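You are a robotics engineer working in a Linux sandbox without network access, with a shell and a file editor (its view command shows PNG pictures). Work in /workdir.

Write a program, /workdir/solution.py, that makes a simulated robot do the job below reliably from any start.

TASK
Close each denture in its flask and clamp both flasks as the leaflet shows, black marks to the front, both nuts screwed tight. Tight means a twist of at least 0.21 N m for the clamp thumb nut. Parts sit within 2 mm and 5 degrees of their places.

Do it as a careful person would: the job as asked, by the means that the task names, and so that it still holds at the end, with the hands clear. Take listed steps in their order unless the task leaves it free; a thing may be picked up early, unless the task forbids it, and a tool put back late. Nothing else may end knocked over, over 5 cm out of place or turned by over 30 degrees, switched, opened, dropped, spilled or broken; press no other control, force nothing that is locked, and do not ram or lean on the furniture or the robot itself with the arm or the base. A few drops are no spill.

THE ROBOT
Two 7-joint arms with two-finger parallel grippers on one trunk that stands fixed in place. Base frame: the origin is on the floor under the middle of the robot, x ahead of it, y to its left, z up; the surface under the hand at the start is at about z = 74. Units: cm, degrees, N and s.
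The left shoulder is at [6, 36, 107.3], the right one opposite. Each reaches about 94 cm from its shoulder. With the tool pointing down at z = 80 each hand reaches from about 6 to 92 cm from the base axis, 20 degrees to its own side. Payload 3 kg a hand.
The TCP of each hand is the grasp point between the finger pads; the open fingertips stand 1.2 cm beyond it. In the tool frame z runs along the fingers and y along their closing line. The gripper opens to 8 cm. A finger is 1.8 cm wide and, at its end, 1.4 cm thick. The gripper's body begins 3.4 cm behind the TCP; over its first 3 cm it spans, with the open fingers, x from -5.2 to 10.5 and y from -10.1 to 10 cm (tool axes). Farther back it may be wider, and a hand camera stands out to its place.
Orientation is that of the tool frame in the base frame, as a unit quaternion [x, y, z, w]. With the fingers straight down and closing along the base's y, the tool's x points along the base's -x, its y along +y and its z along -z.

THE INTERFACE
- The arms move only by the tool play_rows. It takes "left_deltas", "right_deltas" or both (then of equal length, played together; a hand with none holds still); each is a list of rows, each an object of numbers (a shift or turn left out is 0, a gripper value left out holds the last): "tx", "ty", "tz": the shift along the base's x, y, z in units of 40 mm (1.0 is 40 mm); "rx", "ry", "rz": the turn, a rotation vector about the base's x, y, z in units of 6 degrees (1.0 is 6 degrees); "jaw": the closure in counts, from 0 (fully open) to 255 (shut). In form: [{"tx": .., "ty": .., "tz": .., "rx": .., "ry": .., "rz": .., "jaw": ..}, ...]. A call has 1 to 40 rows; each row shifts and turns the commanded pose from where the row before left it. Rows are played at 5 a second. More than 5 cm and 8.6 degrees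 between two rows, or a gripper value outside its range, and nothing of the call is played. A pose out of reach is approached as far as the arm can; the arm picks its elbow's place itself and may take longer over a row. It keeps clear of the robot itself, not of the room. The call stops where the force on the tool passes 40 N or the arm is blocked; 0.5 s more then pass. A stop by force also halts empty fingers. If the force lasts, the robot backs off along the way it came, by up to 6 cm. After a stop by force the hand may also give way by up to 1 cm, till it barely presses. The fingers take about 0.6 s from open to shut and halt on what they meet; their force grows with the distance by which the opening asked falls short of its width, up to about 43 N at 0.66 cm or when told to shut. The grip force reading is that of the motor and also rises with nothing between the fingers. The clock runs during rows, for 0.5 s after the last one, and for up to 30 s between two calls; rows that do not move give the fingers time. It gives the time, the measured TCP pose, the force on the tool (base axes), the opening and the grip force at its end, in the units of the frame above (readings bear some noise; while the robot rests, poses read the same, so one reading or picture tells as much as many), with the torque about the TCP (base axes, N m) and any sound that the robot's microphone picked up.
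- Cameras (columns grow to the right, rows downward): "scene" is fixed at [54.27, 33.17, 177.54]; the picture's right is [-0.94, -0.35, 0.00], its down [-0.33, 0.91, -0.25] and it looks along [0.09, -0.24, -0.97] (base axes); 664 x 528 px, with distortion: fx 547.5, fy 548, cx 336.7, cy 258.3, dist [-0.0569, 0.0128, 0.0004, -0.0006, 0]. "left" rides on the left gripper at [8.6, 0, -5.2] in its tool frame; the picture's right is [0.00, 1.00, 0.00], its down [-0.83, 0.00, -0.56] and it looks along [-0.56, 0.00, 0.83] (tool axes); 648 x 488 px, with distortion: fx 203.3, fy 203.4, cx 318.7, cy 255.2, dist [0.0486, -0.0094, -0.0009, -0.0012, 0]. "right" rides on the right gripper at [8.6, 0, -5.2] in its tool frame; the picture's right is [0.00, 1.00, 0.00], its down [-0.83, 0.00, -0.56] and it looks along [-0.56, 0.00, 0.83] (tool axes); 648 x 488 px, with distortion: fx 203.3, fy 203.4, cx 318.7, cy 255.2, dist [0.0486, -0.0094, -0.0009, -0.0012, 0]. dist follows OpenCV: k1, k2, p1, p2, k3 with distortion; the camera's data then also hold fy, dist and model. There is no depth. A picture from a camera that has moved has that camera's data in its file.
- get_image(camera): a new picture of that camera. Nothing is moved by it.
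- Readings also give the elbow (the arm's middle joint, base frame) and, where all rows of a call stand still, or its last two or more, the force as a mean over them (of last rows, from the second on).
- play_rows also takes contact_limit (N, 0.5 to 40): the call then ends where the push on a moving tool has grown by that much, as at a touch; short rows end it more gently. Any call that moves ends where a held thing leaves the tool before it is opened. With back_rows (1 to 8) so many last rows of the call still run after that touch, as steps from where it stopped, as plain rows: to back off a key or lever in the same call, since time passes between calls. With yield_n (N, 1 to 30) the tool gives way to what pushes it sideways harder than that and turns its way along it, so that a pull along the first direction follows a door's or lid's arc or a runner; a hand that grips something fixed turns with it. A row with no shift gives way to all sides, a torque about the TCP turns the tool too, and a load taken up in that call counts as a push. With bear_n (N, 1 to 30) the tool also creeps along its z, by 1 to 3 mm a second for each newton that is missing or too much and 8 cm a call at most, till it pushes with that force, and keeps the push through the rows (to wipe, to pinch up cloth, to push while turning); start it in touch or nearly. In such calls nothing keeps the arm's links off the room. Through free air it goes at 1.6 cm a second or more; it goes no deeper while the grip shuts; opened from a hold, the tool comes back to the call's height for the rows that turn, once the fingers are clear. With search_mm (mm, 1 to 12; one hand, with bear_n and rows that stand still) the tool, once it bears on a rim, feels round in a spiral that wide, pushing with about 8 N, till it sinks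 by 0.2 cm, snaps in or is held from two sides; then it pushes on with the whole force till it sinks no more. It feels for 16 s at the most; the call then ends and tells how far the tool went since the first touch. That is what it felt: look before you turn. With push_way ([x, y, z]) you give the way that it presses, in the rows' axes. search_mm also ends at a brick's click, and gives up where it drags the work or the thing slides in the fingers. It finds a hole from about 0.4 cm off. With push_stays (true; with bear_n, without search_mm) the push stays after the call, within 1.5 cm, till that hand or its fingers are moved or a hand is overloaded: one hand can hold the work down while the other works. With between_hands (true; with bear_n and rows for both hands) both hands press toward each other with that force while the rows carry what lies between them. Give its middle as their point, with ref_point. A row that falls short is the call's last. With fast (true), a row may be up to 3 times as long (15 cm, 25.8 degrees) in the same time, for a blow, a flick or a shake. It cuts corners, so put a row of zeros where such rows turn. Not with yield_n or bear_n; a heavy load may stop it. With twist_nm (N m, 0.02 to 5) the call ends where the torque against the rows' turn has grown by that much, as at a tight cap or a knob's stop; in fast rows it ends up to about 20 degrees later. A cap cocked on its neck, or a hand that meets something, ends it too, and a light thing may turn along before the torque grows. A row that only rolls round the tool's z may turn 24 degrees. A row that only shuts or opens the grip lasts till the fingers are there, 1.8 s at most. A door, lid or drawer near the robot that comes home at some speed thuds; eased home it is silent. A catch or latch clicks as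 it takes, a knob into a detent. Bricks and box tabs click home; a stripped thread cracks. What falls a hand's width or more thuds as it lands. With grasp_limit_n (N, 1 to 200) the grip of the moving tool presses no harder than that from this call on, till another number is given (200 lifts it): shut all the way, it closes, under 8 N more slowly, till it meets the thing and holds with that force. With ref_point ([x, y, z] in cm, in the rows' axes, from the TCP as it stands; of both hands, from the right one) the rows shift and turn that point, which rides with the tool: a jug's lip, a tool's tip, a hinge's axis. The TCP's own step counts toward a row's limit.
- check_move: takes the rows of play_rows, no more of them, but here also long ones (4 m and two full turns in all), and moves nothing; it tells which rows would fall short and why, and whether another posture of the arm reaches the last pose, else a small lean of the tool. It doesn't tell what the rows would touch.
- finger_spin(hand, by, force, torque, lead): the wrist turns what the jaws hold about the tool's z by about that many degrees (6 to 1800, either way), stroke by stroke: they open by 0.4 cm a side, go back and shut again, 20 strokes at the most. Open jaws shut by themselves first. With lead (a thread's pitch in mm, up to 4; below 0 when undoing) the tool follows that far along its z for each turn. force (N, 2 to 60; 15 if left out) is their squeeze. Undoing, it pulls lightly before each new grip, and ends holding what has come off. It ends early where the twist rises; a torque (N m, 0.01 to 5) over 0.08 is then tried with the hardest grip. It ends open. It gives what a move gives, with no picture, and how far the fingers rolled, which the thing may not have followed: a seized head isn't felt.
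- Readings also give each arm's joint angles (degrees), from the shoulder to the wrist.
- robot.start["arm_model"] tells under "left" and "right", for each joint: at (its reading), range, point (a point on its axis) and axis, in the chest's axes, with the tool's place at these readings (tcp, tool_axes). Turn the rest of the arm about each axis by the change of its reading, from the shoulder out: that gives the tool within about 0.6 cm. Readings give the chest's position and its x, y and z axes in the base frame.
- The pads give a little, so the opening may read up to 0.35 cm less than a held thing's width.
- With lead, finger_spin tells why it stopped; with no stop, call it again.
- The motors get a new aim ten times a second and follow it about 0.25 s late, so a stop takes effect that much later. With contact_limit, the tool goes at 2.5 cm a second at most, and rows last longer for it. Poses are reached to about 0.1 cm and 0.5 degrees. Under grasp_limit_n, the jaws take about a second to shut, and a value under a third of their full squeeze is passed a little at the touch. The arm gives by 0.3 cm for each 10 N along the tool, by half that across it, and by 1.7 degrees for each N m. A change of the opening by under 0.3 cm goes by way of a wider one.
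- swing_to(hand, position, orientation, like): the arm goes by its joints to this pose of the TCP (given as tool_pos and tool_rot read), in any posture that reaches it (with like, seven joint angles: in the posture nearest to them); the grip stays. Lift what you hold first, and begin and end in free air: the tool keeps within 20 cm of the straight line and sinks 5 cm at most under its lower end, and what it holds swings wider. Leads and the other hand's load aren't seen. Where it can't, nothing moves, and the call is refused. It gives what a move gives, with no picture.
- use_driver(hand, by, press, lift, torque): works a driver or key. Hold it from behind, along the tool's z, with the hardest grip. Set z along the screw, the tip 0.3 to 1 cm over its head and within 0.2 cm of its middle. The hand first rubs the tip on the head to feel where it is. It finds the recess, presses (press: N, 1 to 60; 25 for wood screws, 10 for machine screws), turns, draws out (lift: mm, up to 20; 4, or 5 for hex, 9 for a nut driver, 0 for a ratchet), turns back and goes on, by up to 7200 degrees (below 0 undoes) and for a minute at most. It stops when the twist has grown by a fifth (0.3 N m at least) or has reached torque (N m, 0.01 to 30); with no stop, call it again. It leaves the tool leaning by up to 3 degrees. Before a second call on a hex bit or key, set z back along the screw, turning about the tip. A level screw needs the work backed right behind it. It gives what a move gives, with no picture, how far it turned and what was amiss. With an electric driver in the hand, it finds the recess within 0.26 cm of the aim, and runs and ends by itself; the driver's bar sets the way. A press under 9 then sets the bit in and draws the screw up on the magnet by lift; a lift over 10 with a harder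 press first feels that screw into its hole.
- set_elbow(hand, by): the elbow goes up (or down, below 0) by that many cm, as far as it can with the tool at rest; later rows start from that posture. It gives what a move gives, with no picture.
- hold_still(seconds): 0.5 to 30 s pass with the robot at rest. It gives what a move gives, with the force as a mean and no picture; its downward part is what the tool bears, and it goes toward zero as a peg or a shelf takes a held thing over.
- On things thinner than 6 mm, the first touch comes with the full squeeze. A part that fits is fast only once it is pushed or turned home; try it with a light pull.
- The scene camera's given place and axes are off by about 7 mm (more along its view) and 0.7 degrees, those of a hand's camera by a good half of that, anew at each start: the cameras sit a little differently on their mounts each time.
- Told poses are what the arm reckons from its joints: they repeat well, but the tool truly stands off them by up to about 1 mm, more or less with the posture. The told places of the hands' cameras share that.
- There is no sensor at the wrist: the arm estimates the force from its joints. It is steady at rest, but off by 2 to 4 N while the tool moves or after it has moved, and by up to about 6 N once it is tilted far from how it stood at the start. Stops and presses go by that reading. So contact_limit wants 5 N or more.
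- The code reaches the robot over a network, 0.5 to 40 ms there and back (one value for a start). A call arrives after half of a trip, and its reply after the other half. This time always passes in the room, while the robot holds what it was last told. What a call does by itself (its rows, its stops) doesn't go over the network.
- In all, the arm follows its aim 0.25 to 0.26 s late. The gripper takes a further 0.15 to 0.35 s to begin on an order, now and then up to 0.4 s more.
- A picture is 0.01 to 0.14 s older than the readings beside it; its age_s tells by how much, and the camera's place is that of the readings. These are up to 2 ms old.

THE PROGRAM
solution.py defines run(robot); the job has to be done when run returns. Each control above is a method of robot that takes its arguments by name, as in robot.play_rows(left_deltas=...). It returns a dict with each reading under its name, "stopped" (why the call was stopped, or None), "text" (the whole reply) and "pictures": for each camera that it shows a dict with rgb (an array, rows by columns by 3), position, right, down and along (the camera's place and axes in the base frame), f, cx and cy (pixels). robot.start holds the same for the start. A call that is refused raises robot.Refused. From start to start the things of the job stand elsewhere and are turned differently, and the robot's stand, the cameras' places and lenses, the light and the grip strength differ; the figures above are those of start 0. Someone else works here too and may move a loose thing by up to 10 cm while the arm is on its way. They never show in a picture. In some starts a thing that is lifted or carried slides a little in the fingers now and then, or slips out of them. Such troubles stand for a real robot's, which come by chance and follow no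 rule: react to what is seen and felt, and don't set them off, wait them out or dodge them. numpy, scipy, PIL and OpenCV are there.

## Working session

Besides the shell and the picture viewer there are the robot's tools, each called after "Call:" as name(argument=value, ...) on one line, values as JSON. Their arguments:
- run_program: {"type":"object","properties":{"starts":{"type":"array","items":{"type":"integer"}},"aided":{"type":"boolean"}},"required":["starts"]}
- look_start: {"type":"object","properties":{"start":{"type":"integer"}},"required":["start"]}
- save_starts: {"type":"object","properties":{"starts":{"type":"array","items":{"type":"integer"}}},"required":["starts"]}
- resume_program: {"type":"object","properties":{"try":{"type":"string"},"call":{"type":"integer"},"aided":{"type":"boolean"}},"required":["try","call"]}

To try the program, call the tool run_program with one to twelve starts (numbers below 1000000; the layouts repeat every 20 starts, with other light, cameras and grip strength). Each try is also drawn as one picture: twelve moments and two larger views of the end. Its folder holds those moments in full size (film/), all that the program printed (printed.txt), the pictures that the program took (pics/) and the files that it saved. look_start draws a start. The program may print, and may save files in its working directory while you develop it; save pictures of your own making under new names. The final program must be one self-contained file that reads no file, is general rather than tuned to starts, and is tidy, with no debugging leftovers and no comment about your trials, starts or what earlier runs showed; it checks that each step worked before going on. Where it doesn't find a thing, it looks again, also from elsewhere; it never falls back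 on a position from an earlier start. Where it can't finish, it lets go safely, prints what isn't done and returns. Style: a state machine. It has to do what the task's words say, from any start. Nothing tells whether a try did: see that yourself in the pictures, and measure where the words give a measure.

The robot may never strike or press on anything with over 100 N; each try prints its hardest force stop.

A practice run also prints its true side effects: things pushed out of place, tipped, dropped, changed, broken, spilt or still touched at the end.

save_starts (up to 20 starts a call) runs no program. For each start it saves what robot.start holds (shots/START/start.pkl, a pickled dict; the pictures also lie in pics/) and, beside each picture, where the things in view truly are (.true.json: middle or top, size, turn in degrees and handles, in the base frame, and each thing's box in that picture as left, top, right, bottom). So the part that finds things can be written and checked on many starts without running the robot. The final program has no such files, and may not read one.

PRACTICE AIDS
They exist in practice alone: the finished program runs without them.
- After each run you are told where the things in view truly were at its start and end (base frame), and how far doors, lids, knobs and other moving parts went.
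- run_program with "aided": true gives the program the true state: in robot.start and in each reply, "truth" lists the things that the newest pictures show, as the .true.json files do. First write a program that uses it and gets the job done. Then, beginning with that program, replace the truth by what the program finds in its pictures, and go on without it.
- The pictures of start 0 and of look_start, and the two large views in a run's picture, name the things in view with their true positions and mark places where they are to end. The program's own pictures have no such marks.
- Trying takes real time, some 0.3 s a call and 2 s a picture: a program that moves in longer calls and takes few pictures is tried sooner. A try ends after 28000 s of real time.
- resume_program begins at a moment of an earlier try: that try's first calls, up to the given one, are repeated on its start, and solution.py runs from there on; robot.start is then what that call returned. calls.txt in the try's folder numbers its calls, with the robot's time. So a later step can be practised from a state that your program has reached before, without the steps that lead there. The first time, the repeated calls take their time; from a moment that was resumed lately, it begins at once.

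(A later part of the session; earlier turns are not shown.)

```bash
cd /workdir && cat src/c_scene.py src/d_plan.py
```

```text
# ------------------------------------------------------------------------------------------- scene

WORK_LOW, WORK_HIGH = (46, -48), (100, 50)
PAINT = {"blue": "blue", "yellow": "yellow", "brass": "", "silver": "", "pink": "red", "red": "red", "black": "dark"}
SURE = 0.5


def tone(thing, points, views, scene):
    """The typical colour at some points of a thing; None if they show nowhere."""
    points = carry(thing.pose, points)
    seen = [view.sample(view.project(points))[view.sees(points, scene)] for view in best_views(thing, views)]
    return np.median(np.vstack(seen), axis=0) if sum(map(len, seen)) else None


def right_colour(part, views, scene):
    shape = part.shape
    if shape.mark_z:
        spots = corners((-3.9, -1.4, shape.height), (3.9, 1.4, shape.height))
    elif shape is DENTURE:
        spots = corners((-0.4, 0.8, 0.3), (0.4, 1.5, 0.3))
    else:
        spots = inset(shape.outline, 0.25, shape.height - 0.3)[:, :3]
    colour = tone(part, spots, views, scene)
    if colour is None:
        return False
    if shape.mark_z:
        return (colour[2] < 0.7 * colour[0]) == (part.colour == "brass") and likeness(colour, "blue") < 0.5
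    if shape is DENTURE and (colour[1] > 0.52 * colour[0]) != (part.colour == "pink"):
        return False
    return colour.max() < 1.15 if shape is NUT else likeness(colour, PAINT[part.colour]) > 0.5


def flask_shape(part, views, scene):
    """Whether what lies at a flask part's pose is a bottom, a ring or a cover."""
    def shows(shape, line, yaw=0):
        probe = Thing("", shape, pose=part.pose @ level(0, 0, part.shape.height - shape.height, yaw))
        return support(probe, views, scene).get(line, 0) > 0.4
    if shows(BOTTOM, "cavity") or shows(BOTTOM, "cavity", 180):
        return BOTTOM
    return RING if shows(RING, "inner") or shows(BOTTOM, "inner") else COVER


def front_evidence(thing, views, scene):
    """Above 0 if the pictures put the thing's front on its -y side, below 0 if on the other."""
    line = {BOTTOM: "cavity", BASE: "arrow"}.get(thing.shape)
    if line:
        ahead, reverse = (support(Thing("", thing.shape, pose=thing.pose @ level(0, 0, 0, yaw)), views, scene)
                          for yaw in (0, 180))
        return 10 * (ahead.get(line, 0) - reverse.get(line, 0))
    total = 0.0
    for view, side in itertools.product(views, (-1, 1)):
        wall = carry(thing.pose, [[[x, side * thing.shape.half[1], thing.shape.mark_z + z]
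                                   for x in (-0.5, 0, 0.5, -2.3, -1.9, -1.5, 1.5, 1.9, 2.3)]
                                  for z in (-0.25, 0, 0.25)])
        pixels = view.project(wall)
        along, up = unit(pixels[1, 2] - pixels[1, 0]), pixels[2, 1] - pixels[0, 1]
        height = abs(along[0] * up[1] - along[1] * up[0])
        if height > 0.8 and side * within(thing.pose, view.pose[:3, 3])[1] > 4 and view.sees(wall[1], scene).all():
            middle, *beside = view.sample(pixels)[..., 0].reshape(3, 3, 3).mean(axis=2).T
            darkness = (0.87 - np.min(middle / np.mean(beside, axis=0))) / 0.2
            total -= side * min(height - 0.5, 2) * np.clip(darkness, -0.7 * min(np.mean(beside), 1), 1.5)
    return total


class Scene:
    """Where the board, the clamp base and the parts are, as far as the pictures have shown."""

    def __init__(self):
        self.board = Thing("parts board", BOARD)
        self.base = Thing("clamp base", BASE, "blue")
        self.parts = [Thing(f"{colour} {name}", shape, colour) for colour, name, shape in (
            ("brass", "flask bottom", BOTTOM), ("pink", "denture", DENTURE), ("brass", "flask ring", RING),
            ("brass", "flask cover", COVER), ("silver", "flask bottom", BOTTOM), ("red", "denture", DENTURE),
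            ("silver", "flask ring", RING), ("silver", "flask cover", COVER), ("blue", "press bar", BAR),
            ("yellow", "spring", SPRING), ("yellow", "spring", SPRING), ("black", "nut", NUT), ("black", "nut", NUT))]

    def known(self, but=None):
        return [thing for thing in (self.base, *self.parts) if thing.pose is not None and thing is not but]

    def inside_board(self, points):
        """How far points lie inside the board's edge."""
        return np.min(BOARD.half - np.abs(within(self.board.pose, points)[..., :2]), axis=-1)

    def ground(self, points, margin=0.0):
        return np.where(self.inside_board(points) > -margin, BOARD_Z, TABLE_Z)

    def taken(self, point, but):
        """Whether a known thing stands at a point."""
        return any(np.all(np.abs(within(thing.pose, point)[:2]) < thing.shape.half + 0.3) for thing in self.known(but))

    def rests(self, shape, guess):
        """The ways a part can lie at about a pose: flat, or leaning on the board's edge; with their slack."""
        flat = level(*guess[:2, 3], self.ground(guess[:3, 3], 0.5), heading(guess[:3, 0]))
        depth = self.inside_board(flat[:3, 3])
        depths = self.inside_board(carry(flat, shape.outline[:, :3]))
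        ways = [(flat, FLAT)]
        if depth < 0.5 and depths.max() > -0.2 and depths.min() < -1.5:
            inward = unit(np.array([self.inside_board(flat[:3, 3] + 0.01 * axis) - depth for axis in np.eye(3)]))
            slope = (BOARD_Z - TABLE_Z) / -depths.min()
            lean = pose(turn=np.cross(inward, UP) * np.degrees(np.arcsin(slope)))
            ways.append((pose((*flat[:2, 3], BOARD_Z + slope * depth), (lean @ flat)[:3, :3]), LEANING))
        return ways

    def refine(self, part, views, widths=(6, 4, 3, 2, 2)):
        """Fit a loose part, at rest on the ground unless the pictures say otherwise; gives how sure that is."""
        scene, start = self.known(part), part.pose
        fit({part: LOOSE}, views, scene, widths)
        tries = [(support(part, views, scene)["all"] - 0.1, part.pose)]
        for guess, slack in self.rests(part.shape, part.pose) + self.rests(part.shape, start):
            part.pose = guess
            fit({part: slack}, views, scene, widths)
            tries.append((support(part, views, scene)["all"], part.pose))
        score, part.pose = max(tries, key=lambda item: item[0])
        if score < SURE or not right_colour(part, views, scene):
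            return 0.0
        return 0.0 if part.shape.mark_z and flask_shape(part, views, scene) is not part.shape else score

    def orient(self, thing, views):
        """Turn a thing's frame so that its front is where the pictures so far put it."""
        if thing.shape.mark_z or thing is self.base:
            thing.front += front_evidence(thing, views, self.known(thing))
            if thing.front < 0:
                thing.pose, thing.front = thing.pose @ level(0, 0, 0, 180), -thing.front

    def find(self, part, overhead):
        """Search views for a part; its pose is None afterward if it isn't there."""
        part.pose, part.front = None, 0.0
        guesses = [guess for z in (BOARD_Z, TABLE_Z)
                   for guess in overhead.candidates(part.shape, PAINT[part.colour], z)
                   if not self.taken(guess[1][:3, 3], part)]
        tried, best = [], (0.0, None)
        for _, guess in sorted(guesses, key=lambda item: -item[0]):
            if len(tried) < 8 and all(np.linalg.norm(guess[:2, 3] - other) > 1.5 for other in tried):
                tried.append(guess[:2, 3])
                part.pose = guess
                if part.shape is BOTTOM:
                    fit({part: LOOSE}, overhead.views, self.known(part))
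                    part.front = 0.0
                    self.orient(part, overhead.views)
                score = self.refine(part, overhead.views)
                if score > best[0]:
                    best = score, part.pose
                if score > SURE + 0.15:
                    break
        part.pose = best[1]
        if part.pose is not None:
            self.orient(part, overhead.views)
        return part.pose is not None


# ---------------------------------------------------------------------------------------- planning

DOWN = pose(turn=(0, 180, 0))
UPPER_ARM, FOREARM, WRIST_REACH = 32.7, 39.3, 71.75
WRIST_BACK, WRIST_ASIDE = 20.0, 8.8
HAND_BOXES = [((-2.4, -10.3, -6.0), (2.4, 10.3, -3.4)), ((-3.0, -10.3, -16.0), (3.0, 10.3, -6.0)),  # body
              ((-5.3, -1.8, -8.5), (-3.0, 1.8, -4.3)),                                              # plug
              ((6.8, -1.3, -7.1), (10.6, 1.3, -3.4)), ((3.0, -0.4, -10.0), (8.6, 0.4, -7.4))]       # camera, stalk
STALK_ROLL = 7.0    # takes the camera's stalk past a post
GRASP_SHIFT = 0.4   # toward the camera: lets a post pass midway between it and the hand


def attitude(yaw=0.0, pitch=0.0, roll=0.0):
    """A tool pose at the origin; pitch lowers the camera, roll lifts a finger."""
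    return pose(turn=Rotation.from_euler("ZXY", [yaw, roll, -pitch], degrees=True).as_matrix()) @ DOWN


# Tool poses about the fingertip edge that pulls along +x, with opening and lean: both fingers shut, or the far one.
HOOKS = [(attitude(0, -lean) @ pose((0.9, 0, -1.2)), 0.0, lean) for lean in (0, 15, 25, 32, 38, 44, 50)]
HOOKS += [(attitude(90 * side, 0, lean * side) @ pose((0, -4 * side, -1.2)), 8.0, lean)
          for lean in (0, 4, 8, 12) for side in (1, -1)]


def tip_drop(pitch):
    """How far the lowest edge of a fingertip lies under the TCP."""
    return 1.2 * np.cos(np.radians(pitch)) + 0.9 * abs(np.sin(np.radians(pitch)))


def hand_boxes(opening):
    inner = opening / 2
    finger = np.array([((-0.9, inner, -1.0), (0.9, inner + 1.4, 1.2)), ((-1.1, inner + 0.2, -3.4), (1.1, inner + 2.7, -1.0))])
    return np.concatenate([finger, finger * [1, -1, 1], HAND_BOXES])


def box_distances(points, boxes):
    """Distance of each point from the nearest of some boxes."""
    outside = np.abs(points[:, None] - boxes.mean(axis=1)) - np.abs(boxes[:, 1] - boxes[:, 0]) / 2
    return np.sqrt(np.sum(np.maximum(outside, 0) ** 2, axis=2).min(axis=1))


class Obstacles:
    """Things as they stand now, as a cloud of balls."""

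    def __init__(self, things):
        self.things = list(things)
        self.points = np.vstack([carry(thing.pose, thing.shape.balls[:, :3]) for thing in self.things])
        self.radii = np.concatenate([thing.shape.balls[:, 3] for thing in self.things])
        self.owners = np.repeat(np.arange(len(self.things)), [len(thing.shape.balls) for thing in self.things])

    def nearer(self, distances, margin):
        return {self.things[i] for i in np.unique(self.owners[distances - self.radii < margin])}

    def near_part(self, shape, where, margin):
        return self.nearer(box_distances(within(where, self.points), np.array(shape.boxes)), margin)


class ArmModel:
    """Reach and bulk of one arm."""

    def __init__(self, hand, start):
        self.side = SIDE[hand]
        self.shoulder = np.add(start["chest position"], start["arm_model"][hand]["point"][0])

    def wrist(self, tools):
        """The wrist joint's place, and the way from it to the tool's axis."""
        axis, span = tools[..., :3, 2], tools[..., :3, 3] - self.shoulder
        aside = unit(span - np.sum(span * axis, axis=-1, keepdims=True) * axis)
        return tools[..., :3, 3] - WRIST_BACK * axis - WRIST_ASIDE * aside, aside

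    def twist(self, tools):
        """The last joint's angle from the middle of its range."""
        x, y, _ = np.einsum("...i,...ij->j...", self.wrist(tools)[1], tools[..., :3, :3])
        return wrapped(heading((-x, -y)) + 45 * self.side)

    def stretch(self, tools):
        return np.linalg.norm(self.wrist(tools)[0] - self.shoulder, axis=-1)

    def reaches(self, tools, spare=0.0):
        return (self.stretch(tools) < WRIST_REACH - spare) & (np.abs(self.twist(tools)) < 156 - 10 * spare)

    def strain(self, tools):
        """A cost for coming near the ends of reach and twist."""
        stretch, twist = self.stretch(tools), np.abs(self.twist(tools))
        return np.maximum(stretch - 69, 0) + 6 * np.maximum(stretch - 71.2, 0) + np.maximum(twist - 135, 0) / 5 + twist / 200

    def route(self, start, goal, step=3.5, turn=7.0):
        """Poses from one to another, turning the way round that the last joint allows."""
        ends = []
        for tool in (start, goal):
            lean = unit(np.cross(-UP, tool[:3, 2])) * (180 - tilt(tool))
            yaw = heading(-(pose(turn=-lean) @ tool)[:3, 0])
            middle = heading(tool[:3, 3] - self.shoulder) - 45 * self.side + self.twist(tool)
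            ends.append(np.r_[tool[:3, 3], lean, wrapped(yaw, middle)])
        change = ends[1] - ends[0]
        count = int(max(np.linalg.norm(change[:3]) / step, np.linalg.norm(change[3:]) / turn)) + 1
        return [pose(state[:3], state[3:6]) @ attitude(state[6]) for state in np.linspace(*ends, count + 1)]

    def limbs(self, tool):
        """Wrist and forearm as rods (end, end, radius), with the elbow up."""
        wrist, aside = self.wrist(tool)
        length = min(np.linalg.norm(wrist - self.shoulder), WRIST_REACH)
        way = unit(wrist - self.shoulder)
        ahead = (length ** 2 + UPPER_ARM ** 2 - FOREARM ** 2) / (2 * length)
        elbow = self.shoulder + ahead * way + np.sqrt(max(UPPER_ARM ** 2 - ahead ** 2, 0)) * unit(UP - way[2] * way)
        back, inner = unit(elbow - wrist), self.side * np.cross(tool[:3, 2], aside)
        return [(carry(tool, (0, 0, -14.5)), carry(tool, (0, 0, -23)), 4.5), (carry(tool, (0, 0, -20)), wrist, 5.0),
                (wrist, wrist + 8.5 * inner, 5.5), (wrist + 8.5 * inner, wrist + 20 * back + 4 * inner, 5.0),
                (wrist + 18 * back, elbow, 6.0)]

    def hits(self, tool, opening, obstacles, margin):
        """The things that hand or arm would come too near."""
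        points = obstacles.points
        distances = box_distances(within(tool, points), hand_boxes(opening))
        for a, b, radius in self.limbs(tool):
            share = np.clip((points - a) @ (b - a) / np.sum((b - a) ** 2), 0, 1)
            distances = np.minimum(distances, np.linalg.norm(points - a - share[:, None] * (b - a), axis=1) - radius)
        return obstacles.nearer(distances, margin)


@dataclass
class Plan:
    """A way to get hold of a part: a grasp, or a pull that ends at a second tool pose."""
    cost: float
    hand: str
    tool: np.ndarray
    opening: float
    end: np.ndarray = None
    blockers: set = frozenset()

    def among(self, plans):
        return any(plan.hand == self.hand and np.abs(plan.tool - self.tool).max() < 0.2 for plan in plans)


class Planner:
    """Finds grasps, pulls, parking places and placing poses that the arms can do without collision."""

    def __init__(self, scene, start):
        self.scene = scene
        self.arms = {hand: ArmModel(hand, start) for hand in SIDE}
        self.grips = {shape: [np.array(column) for column in zip(*self.grips_on(shape))]
                      for shape in {part.shape for part in scene.parts}}
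        self.fixtures = []

    @staticmethod
    def grips_on(shape):
        """Tool poses in a part's frame, each with its cost and opening."""
        width = 2 * shape.half[1]
        if shape.symmetry:
            turns, rolls = (0, 180), (0, 4, -4) + ((9, -9) if shape.height > 1.5 else ())
            shifts = (GRASP_SHIFT,) + tuple(s * side for s in (1.6, 2.8, 4.4, 5.8) if s < shape.half[0] - 1.5 for side in (1, -1))
            asides = (0, (7.2 - width) / 2, (width - 7.2) / 2)
        else:
            turns, rolls, shifts, asides = range(0, 360, 10), (0,), (0, 0.45, 0.9), (0,)
        if shape is DENTURE:
            shifts = (0.1,)
        for turn, pitch, roll in itertools.product(turns, (0, 12, -12, -22, -30, -38, -45), rolls):
            rise = shape.half[1] * np.tan(np.radians(abs(roll)))
            height = min(shape.tip_z, max(shape.height - 0.9 - 2 * rise, 0.1)) + tip_drop(pitch) + rise * (1 + 2.2 / shape.half[1])
            for shift, aside in itertools.product(shifts, asides):
                if not shape.symmetry and shift > 0.5 and pitch > -35:
                    continue
                sunk = 0 if shape.symmetry else min(shift / 2, shape.tip_z - 0.15)
                grip = level(0, 0, height - sunk, turn) @ pose((-shift, aside, 0)) @ attitude(0, pitch, roll)
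                cost = abs(pitch) / 5 + 2 * abs(roll) / shape.height + 6 * abs(shift - shifts[0]) / shape.half[0] + 6 * bool(aside)
                yield cost, grip, 8.0 if aside else min(width + 1.6, 8.0)
                if not aside:
                    yield cost + 2, grip, width + 0.7
                if not aside and not roll and not pitch:
                    for bite in (0.55, 0.12):
                        yield cost + 6 / bite, shifted(grip, (shape.height - bite + 1.2 - height) * UP), width + 1.2

    def seats(self, part):
        """The poses that a part may take in the clamp."""
        z = BASE.height
        for earlier in self.scene.parts[:self.scene.parts.index(part)]:
            z += earlier.shape.height if earlier.shape.mark_z or earlier.shape is BAR else 0
        z += {DENTURE: -0.4, NUT: SPRING.height}.get(part.shape, 0)
        base = self.scene.base.pose
        if part.shape.symmetry:
            return [base @ level(0, 0, z, yaw) for yaw in ((0, 180) if part.shape is BAR else (0,))]
        used = [within(base, other.middle)[0] for other in self.scene.known(part) if other.placed and other.shape is part.shape]
        return [base @ pose((x, 0, z)) for x in (-POST_X, POST_X) if all(abs(x - other) > 2 for other in used)]

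    def obstacles(self, part, at_its_turn=False):
        """All things but a part, now or once the parts before it are in the clamp."""
        earlier = self.scene.parts[:self.scene.parts.index(part)] if at_its_turn else []
        coming = [thing for thing in earlier if not thing.placed]
        return Obstacles([*(thing for thing in self.scene.known(part) if thing not in coming), *self.fixtures,
                          *(Thing(thing.name, thing.shape, pose=self.seats(thing)[0]) for thing in coming if thing.shape.symmetry)])

    def clears_ground(self, tool, opening):
        boxes = hand_boxes(opening)
        own = (boxes[:, :1] + corners((0, 0, 0), (1, 1, 1)) * np.diff(boxes, axis=1)).reshape(-1, 3)
        points = carry(tool, own)
        return np.all(points[:, 2] > self.scene.ground(points, 0.3) + np.where(own[:, 2] > -2, 0.03, 0.4))

    def placing(self, hand, part, hold, obstacles, spare=0.0):
        """The best tool pose that brings a part held in some way to a seat: (cost, seat, part pose, tool pose)."""
        arm, shape, best = self.arms[hand], part.shape, None
        if shape is NUT and tilt(DOWN @ hold) > 5:
            return None
        rolls = (0, 4, -4, STALK_ROLL, -STALK_ROLL) if shape.mark_z or shape is DENTURE else (0,)
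        turns = (0,) if shape.symmetry else range(0, 360, 30)
        for seat, turn, roll in itertools.product(self.seats(part), turns, rolls):
            goal = seat @ pose((0, 0, shape.half[1] * abs(np.sin(np.radians(roll)))), (roll, 0, 0)) @ level(0, 0, 0, turn)
            tool = goal @ inverse(hold)
            if arm.reaches(tool, spare):
                cost = abs(roll) + arm.strain(tool) + arm.stretch(tool) / 20
                if (best is None or cost < best[0]) and not arm.hits(tool, 2 * shape.half[1] + 1.2, obstacles, 0.12):
                    best = cost, seat, goal, tool
        return best

    def grasp(self, part, where, obstacles, hands=SIDE, movable=(), direct=None, refused=(), spare=0.0):
        """The best grasp on a part at a pose; direct asks for (True) or prefers (False) one that can also place it."""
        oddities, grips, openings = self.grips[part.shape]
        tools, options = where @ grips, []
        for hand in hands:
            costs = oddities + self.arms[hand].strain(tools) + 20 * (direct is False) * (oddities > 2)
            usable = self.arms[hand].reaches(tools, spare) & ((oddities <= 2) | (not direct))
            options += [(costs[i], hand, tools[i], openings[i], oddities[i]) for i in np.flatnonzero(usable)]
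        best, later = None, None if direct is None else self.obstacles(part, at_its_turn=True)
        for cost, hand, tool, opening, oddity in sorted(options, key=lambda option: option[0]):
            if best and cost >= best.cost:
                break
            if Plan(cost, hand, tool, opening).among(refused) or not self.clears_ground(tool, opening):
                continue
            blockers = self.arms[hand].hits(tool, opening, obstacles, 0.3 + spare)
            if not blockers <= set(movable):
                continue
            cost += 100 * len(blockers)
            if direct is not None and oddity <= 2:
                placing = self.placing(hand, part, inverse(tool) @ where, later, 0.2)
                if direct and not placing:
                    continue
                cost += placing[0] if placing else 20
            if best is None or cost < best.cost:
                best = Plan(cost, hand, tool, opening, blockers=blockers)
        return best

    def pull(self, part, obstacles, hands=SIDE, movable=(), refused=()):
        """The best way to hook a fingertip behind a part and draw it to where it can be grasped."""
        options = []
        for (catch, gap, way), length in itertools.product(self.catches(part), (3, 5, 8)):
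            trail = self.trail(part, catch, direction(way), length)
            swept = set().union(*(obstacles.near_part(part.shape, where, 0.1) for where in trail[::-2]))
            if not swept <= set(movable):
                continue
            hook = part.pose @ level(*catch, way - heading(part.pose[:3, 0]))
            draw = (length + 0.3) * direction(way) + (carry(trail[-1], catch)[2] - hook[2, 3]) * UP
            for hand, (turned, opening, lean) in itertools.product(hands, HOOKS):
                tool = hook @ pose((-gap - 0.5 * np.tan(np.radians(lean)), 0, 0)) @ turned
                if self.arms[hand].reaches(tool) and self.arms[hand].reaches(shifted(tool, draw)):
                    cost = 40 + length + lean / 5 + self.arms[hand].strain(tool)
                    options.append((Plan(cost, hand, tool, opening, shifted(tool, draw), swept), trail[-1]))
        best, outcomes = None, {}
        for plan, where in sorted(options, key=lambda option: option[0].cost + 100 * len(option[0].blockers)):
            if best and plan.cost + 100 * len(plan.blockers) >= best.cost:
                break
            tools = (plan.tool, plan.end, (plan.tool + plan.end) / 2)
            if plan.among(refused) or not all(self.clears_ground(tool, plan.opening) for tool in tools):
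                continue
            plan.blockers = plan.blockers.union(*(self.arms[plan.hand].hits(tool, plan.opening, obstacles, 0.3) for tool in tools))
            if not plan.blockers <= set(movable):
                continue
            if id(where) not in outcomes:
                outcomes[id(where)] = self.grasp(part, where, obstacles, hands, movable, spare=0.5)
            outcome = outcomes[id(where)]
            if outcome:
                plan.cost += outcome.cost + 100 * len(plan.blockers - outcome.blockers)
                if best is None or plan.cost < best.cost:
                    best = plan
        return best

    @staticmethod
    def catches(part):
        """Points of a part to pull at, its pins and its far wall, each with the finger's gap and a heading."""
        shape = part.shape
        for x, way in itertools.product((-PIN_X, PIN_X), range(105, 256, 15)) if shape.mark_z else ():
            yield np.array([x, 0, shape.height + 0.12]), PIN_R + 0.3, way
        for end, side in itertools.product((-1, 1), (-1, 1)) if shape.symmetry == 180 else ():
            if side * part.pose[0, 1] > 0.3:
                yield np.array([end * (shape.half[0] - 2), side * shape.half[1], 0.3]), 0.4, heading(-side * part.pose[:3, 1])

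    def trail(self, part, catch, way, length):
        """The poses through which a part swings when a point near its end is drawn along a way."""
        point, yaw, poses = carry(part.pose, catch), heading(part.pose[:3, 0]), []
        for _ in range(length):
            pivot = point - 1.65 * catch[0] * direction(yaw)
            point = point + way
            yaw = heading(np.sign(catch[0]) * (point - pivot))
            poses.append(self.scene.rests(part.shape, level(*point, yaw) @ pose(-catch))[-1][0])
        return poses

    def parking(self, hand, part, hold, near, waiting):
        """A tool pose that sets a held part down on the board, away from waiting parts, ready to go to its seat."""
        arm, shape = self.arms[hand], part.shape
        now = self.obstacles(part)
        with self.base_at_home():
            home, later = self.obstacles(part), self.obstacles(part, at_its_turn=True)
            options = []
            for spot in carry(self.scene.board.pose, grid(1 - BOARD.half, BOARD.half, BOARD.height, 2.0).reshape(-1, 3)):
                room = np.linalg.norm((home.points - spot)[:, :2], axis=1).min() - shape.half[1]
                crowding = sum(max(16 - np.linalg.norm(other.middle - spot), 0) for other in waiting)
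                for yaw in range(0, 360, 30) if room > 1.2 and self.scene.inside_board(spot) > 4 else ():
                    where = level(*spot, yaw)
                    tool = where @ inverse(hold)
                    if arm.reaches(tool, 0.5):
                        cost = np.linalg.norm(tool[:2, 3] - near[:2, 3]) / 5 + abs(arm.twist(tool) - arm.twist(near)) / 60
                        options.append((cost + arm.strain(tool) - min(room, 5) + 2 * crowding, where, tool))
            free = (option for option in sorted(options, key=lambda option: option[0])
                    if not home.near_part(shape, option[1], 1.2) and not now.near_part(shape, option[1], 4 if self.fixtures[1:] else 1.2) & {self.scene.base}
                    and not arm.hits(option[2], 2 * shape.half[1] + 1.2, now, 0.6) and self.clears_ground(option[2], 8.0))
            for _, where, tool in free:
                if self.grasp(part, where, later, direct=True, spare=0.5):
                    return tool
        return None
```

View /workdir/start0/pics/000_scene.png

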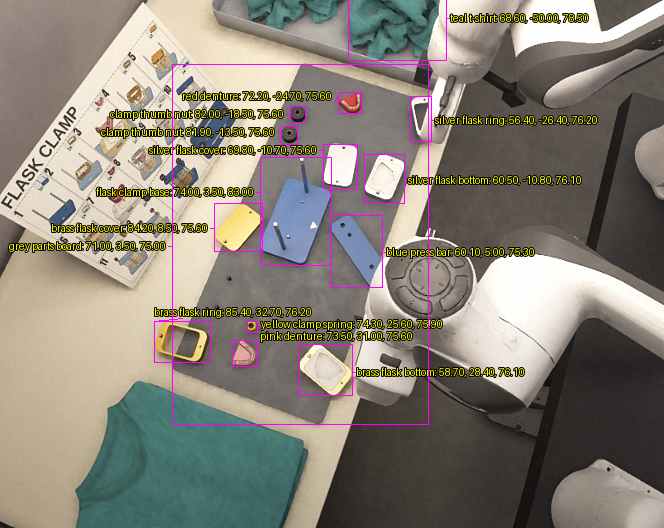

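```bash
cd /workdir && cat dev.py py tmp/t4.py tmp/t5.py tmp/t6.py tmp/t7.py tmp/t.py tmp/v.py tmp/c.py; cat solution.py
```

```text
"""offline helpers"""
import glob, pickle, time, sys
for f in sorted(glob.glob('/workdir/src/[a-y]_*.py')): exec(compile(open(f).read(),f,'exec'))
np.set_printoptions(precision=2,suppress=True,linewidth=200)
def mkview(p,cams,h=None):
    h=h or p['hand']; r=p['read']
    return View(p,cams[h],pose(r[h+'_tool_pos'],Rotation.from_quat(r[h+'_tool_rot']).as_matrix()),r[h+'_width'])
def draw(items,out='tmp/a.png',cols=4,S=280,scene=()):
    ims=[]
    for t,v in items:
        m=Match(t,v,scene,2.5)
        if not m.usable: continue
        uv=v.project(carry(t.pose,m.points)); c=(uv.min(0)+uv.max(0))/2; h=(uv.max(0)-uv.min(0)).max()/2+10; k=S/2/h
        A=np.array([[-k,0,S/2+k*c[0]],[0,-k,S/2+k*c[1]]]); im=cv2.warpAffine(v.picture['rgb'][:,:,::-1].copy(),A,(S,S),flags=cv2.INTER_CUBIC)
        for p,w,e in zip(uv,m.weights,m.misses): cv2.circle(im,tuple(np.round(A@[*p,1]).astype(int)),1,(0,255,0) if w>.5 and abs(e)<1 else (255,0,255),-1)
        ims.append(im)
    while len(ims)%cols: ims.append(ims[0]*0)
    cv2.imwrite(out,np.vstack([np.hstack(ims[i:i+cols]) for i in range(0,len(ims),cols)]))
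def rd(d): return {str(k):round(float(v),2) for k,v in sorted(d.items())}
#!/bin/bash
cd /workdir; PYTHONPATH=/workdir:$PYTHONPATH OMP_NUM_THREADS=1 OPENBLAS_NUM_THREADS=1 exec python3 "$@"
from dev import *
import collections
def load(s):
    f=f'runs/019_start{s}' if s>=30 else f'runs/017_start{s}' if s!=22 else 'runs/018_start22'
    P=pickle.load(open(f+'/survey.pkl','rb')); cams={h:Camera() for h in SIDE}
    order=[1,11]; V={i:mkview(P[i],cams) for i in order}; V=[V.get(i) or mkview(p,cams) for i,p in enumerate(P)]
    T={}
    for p in P:
        for t in p['truth']: T[(t['name'],round(t['centre'][0]/2),round(t['centre'][1]/2))]=t
    return P,V,cams,list(T.values())
def tname(p): return {'yellow spring':'yellow clamp spring','black nut':'clamp thumb nut','clamp base':'flask clamp base'}.get(p.name,p.name)
if __name__=='__main__':
  S=collections.defaultdict(list); store={}
  for s in range(20,40):
    P,V,cams,T=load(s); sc=Scene()
    by=[t for t in T if t['name']=='flask clamp base'][0]['centre'][1]
    sc.base.pose=level(74,by,74.8,-90); sc.board.pose=level(71,by,74,-90)
    fit({sc.base:FLAT,cams['left']:MOUNT,cams['right']:MOUNT},V,widths=(10,8,6,4,3,2,2),count=20)
    tr={}
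    for p in sc.parts:
        t=[t for t in T if t['name']==tname(p)][0]; T.remove(t); tr[p]=t
        p.pose=level(*t['centre'][:2],74.8 if t['tilt']>3 else t['foot_top_z'][0],t['yaw'])
    for p in sc.parts:
        r=sc.refine(p,V); t=tr[p]; d=sc.dbg
        c=carry(p.pose,[0,0,t['size'][2]/2])
        row=[*(c-t['centre']),wrapped(heading(p.pose[:3,0])-t['yaw'])*(p.shape.symmetry>0),tilt(p.pose)-t['tilt'],r,d[1].get('rim',0),*d[0]]
        if p.shape.mark_z: row+=[d[2],d[3],d[4].mean(),mark_evidence(p,V,sc.known())]
        S[p.name].append(row)
    store[s]=([c.pose for c in cams.values()],sc.base.pose,[p.pose for p in sc.parts])
  pickle.dump(store,open('tmp/store.pkl','wb'))
  for k,v in S.items(): print(k); print('  ',np.min(v,0)); print('  ',np.max(v,0))
from tmp.t4 import *
store=pickle.load(open('tmp/store.pkl','rb'))
def scene(s):
    P,V,cams,T=load(s); sc=Scene(); c,b,ps=store[s]
    for k,x in zip(cams.values(),c): k.pose=x
    sc.base.pose=b; sc.board.pose=level(71,b[1,3],74,-90)
    for p,x in zip(sc.parts,ps): p.pose=x
    return sc,V
if __name__=='__main__':
  rows=[]
  for s in range(20,40):
    sc,V=scene(s)
    for p in sc.parts:
        if p.shape.mark_z:
            e=mark_evidence(p,V,sc.known())
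            if e<2.5:
                ims=[]
                for v in V:
                  for side in(-1,1):
                    eye=within(p.pose,v.pose[:3,3]); h=.5*203*(abs(eye[1])-2.9)/np.linalg.norm(eye)**2
                    if side*eye[1]>6 and v.sees(carry(p.pose,[[0,side*2.9,.8]]),sc.known(p)).all():
                        X,Z=np.meshgrid(np.arange(-3.5,3.5,.04),np.arange(2.6,-.4,-.04))
                        im=v.sample(v.project(carry(p.pose,np.stack([X,X*0+side*2.9,Z],-1))),v.picture['rgb'])[:,:,::-1].copy()
                        cv2.putText(im,f'{s} {side} {e:.1f}',(2,10),0,.35,(0,255,255),1); ims.append((h,im))
                ims=[i for h,i in sorted(ims,key=lambda x:-x[0])][:7]; ims+=[ims[0]*0]*(7-len(ims)); rows.append(np.hstack(ims))
  cv2.imwrite('tmp/a.png',np.vstack(rows))
from tmp.t4 import *
keep=[0,1,3,4,5,7,8]
for s in range(int(sys.argv[1]),int(sys.argv[2])):
    P,V,cams,T=load(s); sc=Scene(); t0=time.time(); V=[v for i,v in enumerate(V) if i%10 in keep]
    by=[t for t in T if t['name']=='flask clamp base'][0]['centre'][1]
    sc.base.pose=Overhead(V[:2],WORK_LOW,WORK_HIGH).candidates(BASE,'blue',BOARD_Z)[0][1]
    fit({sc.base:FLAT,cams['left']:MOUNT,cams['right']:MOUNT},V,widths=(12,10,8,6,4,3,2,2),count=20); sc.orient(sc.base,V)
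    ov=Overhead(V,WORK_LOW,WORK_HIGH)
    c=ov.candidates(BOARD,'',TABLE_Z); sc.board.pose=c[0][1]; fit({sc.board:FLAT},V,[sc.base],count=20); t1=time.time()
    out=[]
    for p in sorted(sc.parts,key=lambda p:-p.shape.half[0]):
        if not sc.find(p,ov): out.append('MISSING '+p.name); continue
        t=min([t for t in T if t['name']==tname(p)],key=lambda t:np.linalg.norm(t['centre']-p.middle)); T.remove(t)
        e=carry(p.pose,[0,0,t['size'][2]/2])-t['centre']; a=wrapped(heading(p.pose[:3,0])-t['yaw'])
        if p.shape is BAR: a=(a+90)%180-90
        if abs(e).max()>.3 or p.shape.symmetry and abs(a)>3 or p.shape.mark_z and p.front<1.5: out.append(f'{p.name} {e} {a:.0f} {p.front:.1f}')
    print(s,offset(level(74,by,74.8,-90),sc.base.pose)[[0,1,5]],sc.board.pose[:2,3]-[71,by],round(c[0][0],2),round(t1-t0),round(time.time()-t1),out,flush=True)
from tmp.t4 import *
store=pickle.load(open('tmp/store.pkl','rb')); st=pickle.load(open('shots/0/start.pkl','rb'))
def desc(pl,p):
    if pl is None: return 'NONE'
    g=inverse(p.pose)@pl.tool; e=Rotation.from_matrix((g@inverse(DOWN))[:3,:3]).as_euler('ZXY',degrees=True).round()
    return f"{pl.cost:.0f} {pl.hand[0]} {'' if pl.end is None else 'PULL'+str((pl.end-pl.tool)[:2,3].round(1))} yrp{e} {g[:2,3].round(1)} o{pl.opening:.1f} {[b.name for b in pl.blockers]}"
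for s in range(int(sys.argv[1]),int(sys.argv[2])):
    sc=Scene(); c,b,ps=store[s]; sc.base.pose=b; sc.board.pose=level(71,b[1,3],74,-90)
    for p,x in zip(sc.parts,ps): p.pose=x if p.shape is not DENTURE else sc.rests(DENTURE,x)[0][0]
    pl=Planner(sc,st); t0=time.time()
    for p in sc.parts:
        ob=pl.obstacles(p,True); mv=[t for t in sc.parts]
        g=pl.grasp(p,p.pose,ob,movable=mv,direct=False)
        if g and g.cost<20: continue
        txt=desc(g,p)
        if not g:
            ob=pl.obstacles(p); mv.append(sc.base)
            g=pl.grasp(p,p.pose,ob,movable=mv); txt='EARLY '+desc(g,p)
            if p.shape.mark_z and(not g or g.cost>100): txt+=' | '+desc(pl.pull(p,ob,movable=mv),p)
        print(s,p.name,p.middle[:2].round(),txt,flush=True)
    print('   t',round(time.time()-t0))
import json,collections
T=collections.defaultdict(list)
for s in range(20):
    seen={}
    for c in ('scene','left','right'):
        for t in json.load(open(f'shots/{s}/pics/000_{c}.true.json'))['things']:
            seen[(t['name'],tuple(t['centre']))]=t
    for (n,_),t in seen.items():
        T[n].append((s,t))
for n,l in T.items():
    if 'shirt' in n: continue
    print(n,l[0][1].get('size'))
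    print('  '+' | '.join(f"{s}:{t['centre'][0]:.0f},{t['centre'][1]:.0f},{t.get('foot_top_z',[0])[0]},y{t.get('yaw',0):.0f}"+(f",T{t['tilt']}" if t.get('tilt') else '') for s,t in l))
import pickle,sys,cv2,numpy as np
# v.py out scale cols files...
out,sc,cols=sys.argv[1],float(sys.argv[2]),int(sys.argv[3])
ims=[]
for f in sys.argv[4:]:
    im=pickle.load(open(f,'rb'))['rgb'][:,:,::-1] if f.endswith('pkl') else cv2.imread(f)
    im=cv2.resize(im,None,fx=sc,fy=sc,interpolation=cv2.INTER_CUBIC if sc>1 else cv2.INTER_AREA)
    cv2.putText(im,f.split('/')[-1],(5,15),0,.5,(0,0,255),1)
    ims.append(im)
H=max(i.shape[0] for i in ims);W=max(i.shape[1] for i in ims)
ims=[cv2.copyMakeBorder(i,0,H-i.shape[0],0,W-i.shape[1],0) for i in ims]
while len(ims)%cols: ims.append(ims[0]*0)
cv2.imwrite(out,np.vstack([np.hstack(ims[i:i+cols]) for i in range(0,len(ims),cols)]))
import pickle,sys,cv2,numpy as np
# c.py out scale cols x0 y0 x1 y1 files...  (crop, turned upright)
out,sc,cols=sys.argv[1],float(sys.argv[2]),int(sys.argv[3])
x0,y0,x1,y1=map(int,sys.argv[4:8])
ims=[]
for f in sys.argv[8:]:
    im=pickle.load(open(f,'rb'))['rgb'][:,:,::-1] if f.endswith('pkl') else cv2.imread(f)
    im=cv2.resize(im[y0:y1,x0:x1][::-1,::-1],None,fx=sc,fy=sc,interpolation=cv2.INTER_CUBIC if sc>1 else cv2.INTER_AREA)
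    cv2.putText(im,f.split('/')[-1],(5,15),0,.5,(0,0,255),1)
    ims.append(im)
while len(ims)%cols: ims.append(ims[0]*0)
cv2.imwrite(out,np.vstack([np.hstack(ims[i:i+cols]) for i in range(0,len(ims),cols)]))
import numpy as np, cv2, pickle, time
from scipy.spatial.transform import Rotation as Rot
DOWN = Rot.from_quat([0,1,0,0])
def tool(yaw=0., pitch=0., roll=0.):
    return Rot.from_euler('ZXY',[yaw,roll,-pitch],degrees=True)*DOWN
class Bot:
    def __init__(s, robot):
        s.r=robot; s.last=robot.start; s.n=0
        s.cmd={h:s.pose(h) for h in('left','right')}
    def pose(s,h):
        return np.array(s.last[h+'_tool_pos'],float), Rot.from_quat(s.last[h+'_tool_rot'])
    def rows(s,h,p,R=None,step=4.,ang=8.,jaw=None):
        p0,R0=s.cmd[h]
        d=np.array(p,float)-p0
        rv=np.zeros(3) if R is None else (R*R0.inv()).as_rotvec(degrees=True)
        n=int(max(1,np.ceil(np.linalg.norm(d)/step),np.ceil(np.linalg.norm(rv)/ang)))
        row=dict(zip(('tx','ty','tz','rx','ry','rz'),map(float,[*(d/n/4),*(rv/n/6)])))
        if jaw is not None: row['jaw']=jaw
        return [dict(row) for _ in range(n)]
    def play(s,h,rows,**k):
        for i in range(0,len(rows),40):
            s.last=s.r.play_rows(**{h+'_deltas':rows[i:i+40]},**k)
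            if s.last['stopped']: break
        return s.last
    def move(s,h,p,R=None,step=4.,jaw=None,**k):
        p0,R0=s.cmd[h]
        r=s.play(h,s.rows(h,p,R,step,jaw=jaw),**k)
        p=np.array(p,float); R=R if R is not None else R0
        if r['stopped']:
            d=p-p0; t=(s.pose(h)[0]-p0)@d/max(d@d,1e-9)
            s.cmd[h]=(p0+t*d,Rot.from_rotvec((R*R0.inv()).as_rotvec()*t)*R0)
        else: s.cmd[h]=(p,R)
        return r
    def snap(s,c,name=None):
        r=s.r.get_image(camera=c)
        pic=dict(r['pictures'][c])
        pic['truth']=r.get('truth')
        pic['read']={k:v for k,v in s.last.items() if k not in('pictures','text','truth','arm_model')}
        if name: pickle.dump(pic,open(f'{name}.pkl','wb'))
        return pic
    def truth(s,c,name,save=None):
        t=s.snap(c,save)['truth']
        t=t['things'] if isinstance(t,dict) else t
        return [(x['centre'],x['yaw'],x['tilt'],x['foot_top_z']) for x in t if x['name']==name]
    def show(s,h,tag=''):
        r=s.last; p,R=s.pose(h)
        e=(R*s.cmd[h][1].inv()).as_rotvec(degrees=True)
        extra=[l for l in r['text'].split('\n') if not l.startswith(('time_s','left','right','chest'))]
        print(f"{tag} t={r['time_s']} p={p} err={(p-s.cmd[h][0]).round(2)} {e.round(1)} F={r[h+'_contact_force']} w={r[h+'_width']} g={r[h+'_grip_force']} {extra or ''}")
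    def grip(s,h,w,**k):
        j=float(np.clip(255*(1-w/8),0,255))
        return s.play(h,[{'jaw':j}],**k)
    def turn(s,h,p,y1,**k):
        if not hasattr(s,'yaw'): s.yaw={}
        if h not in s.yaw:
            y=(s.cmd[h][1]*DOWN.inv()).as_euler('ZXY',degrees=True)[0]; s.yaw[h]=wrap(h,y)
        y0=s.yaw[h]; p0=s.cmd[h][0]; n=int(np.ceil(abs(y1-y0)/150))or 1
        for i in range(1,n+1): s.move(h,p0+(np.array(p)-p0)*i/n,tool(y0+(y1-y0)*i/n,**k))
        s.yaw[h]=y1
def wrap(h,y): return (y+245)%360-245 if h=='left' else (y+115)%360-115

def settle(b,h,p,R,zs=(1.6,1.0,.5,0)):
    """come down to p, steering out the measured error"""
    dp=np.zeros(3); dR=Rot.identity()
    for z in zs:
        b.move(h,p+dp+[0,0,z],dR*R,step=2)
        q,Q=b.pose(h); e=p+[0,0,z]-q; er=R*Q.inv()
        dp+=.7*e
        LOG.append(f'{e.round(2)} {er.as_rotvec(degrees=True).round(1)}')
    open('settle.txt','a').write(' '.join(LOG)+'\n'); LOG.clear()
LOG=[]
def rel(b,h,d,**k): return b.move(h,b.cmd[h][0]+d,**k)
def pick(b,h,name,tip,dyaw=0,force=200,idx=0,yaw=None,opening=8,shift=0,at=None,up=96,pitch=0):
  for _ in range(3):
    t=[x for x in b.r.start['truth'] if x['name']==name][idx] if at is None else {'centre':[*at[:2],75],'yaw':at[2]}
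    c=np.array(t['centre']); a=wrap(h,t['yaw']+dyaw) if yaw is None else yaw
    sh=lambda: tool(a).apply([shift,0,0])
    b.turn(h,[c[0],c[1],96]+sh(),a,pitch=pitch); b.move(h,[c[0],c[1],83]+sh(),jaw=255*(1-opening/8))
    t=min(b.truth(h,name),key=lambda t:np.linalg.norm(t[0]-c)); c=np.array(t[0]); a=wrap(h,t[1]+dyaw) if yaw is None else yaw
    at=[c[0],c[1],t[1]]
    b.turn(h,[c[0],c[1],81]+sh(),a,pitch=pitch); settle(b,h,np.array([c[0],c[1],t[3][0]+1.2+tip])+sh(),tool(a,pitch),(1.2,.6,0))
    b.grip(h,0,grasp_limit_n=force); q,Q=b.pose(h); ox=Q.inv().apply(c-q)[0]
    rel(b,h,[0,0,up-q[2]]); print(name,b.last[h+'_width'],b.last['stopped'],round(ox,2),b.last[h+'_contact_force'])
    if b.last[h+'_width']>1: break
  b.snap(h,'held_'+name.replace(' ','_')+str(idx))
  return ox
def trim(b,h,p,R,tol=.03):
    p=np.array(p,float); b.move(h,p,R); E=[]
    for i in range(8):
        q,Q=b.pose(h); pc,Rc=b.cmd[h]
        E.append([*(q-pc),*(Q*Rc.inv()).as_rotvec(degrees=True)])
        e=np.array([*(q-p),*(Q*R.inv()).as_rotvec(degrees=True)])
        bad=np.abs(e)>[tol,tol,.2,.5,.5,.2]
        if not bad.any(): break
        d=(np.array([*(p-pc),*(R*Rc.inv()).as_rotvec(degrees=True)])-np.mean(E,0))*bad
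        b.move(h,pc+d[:3],Rot.from_rotvec(d[3:],degrees=True)*Rc)
    return i
def run(robot):
    b=Bot(robot); P=[]; Q=[]; by=None
    for h,o,s in(('left','right',1),('right','left',-1)):
        b.turn(o,[48,-s*40,104],0)
        def look(x,y,z,yaw,pitch=0):
            b.turn(h,[x,y,z],yaw,pitch=pitch)
            b.play(h,[{'tx':0}]*3)
            for L in (P,):
                p=b.snap(h); p['hand']=h; p['cmd']=(x,y,z,yaw,pitch); L.append(p)
                if L is Q: b.last=robot.hold_still(seconds=1)
            if np.linalg.norm(b.pose(h)[0]-[x,y,z])>.4: b.cmd[h]=b.pose(h)
            return p
        look(62,28*s,96,0); p=look(62,8*s,96,0)
        by=[t for t in p['truth'] if t['name']=='flask clamp base'][0]['centre'][1]
        look(66,by+4*s,96,0,20)
        look(64,by+4*s,96,0,-25)
        look(79,by+24*s,96,0)
        look(64,by+20*s,96,-90*s)
        look(79,by+14*s,96,-90*s)
        look(74,by,96,-90*s)
        look(75,by+7*s,96,-180*s)
        look(78,by+24*s,96,-180*s)
    pickle.dump(P,open('survey.pkl','wb'))
```

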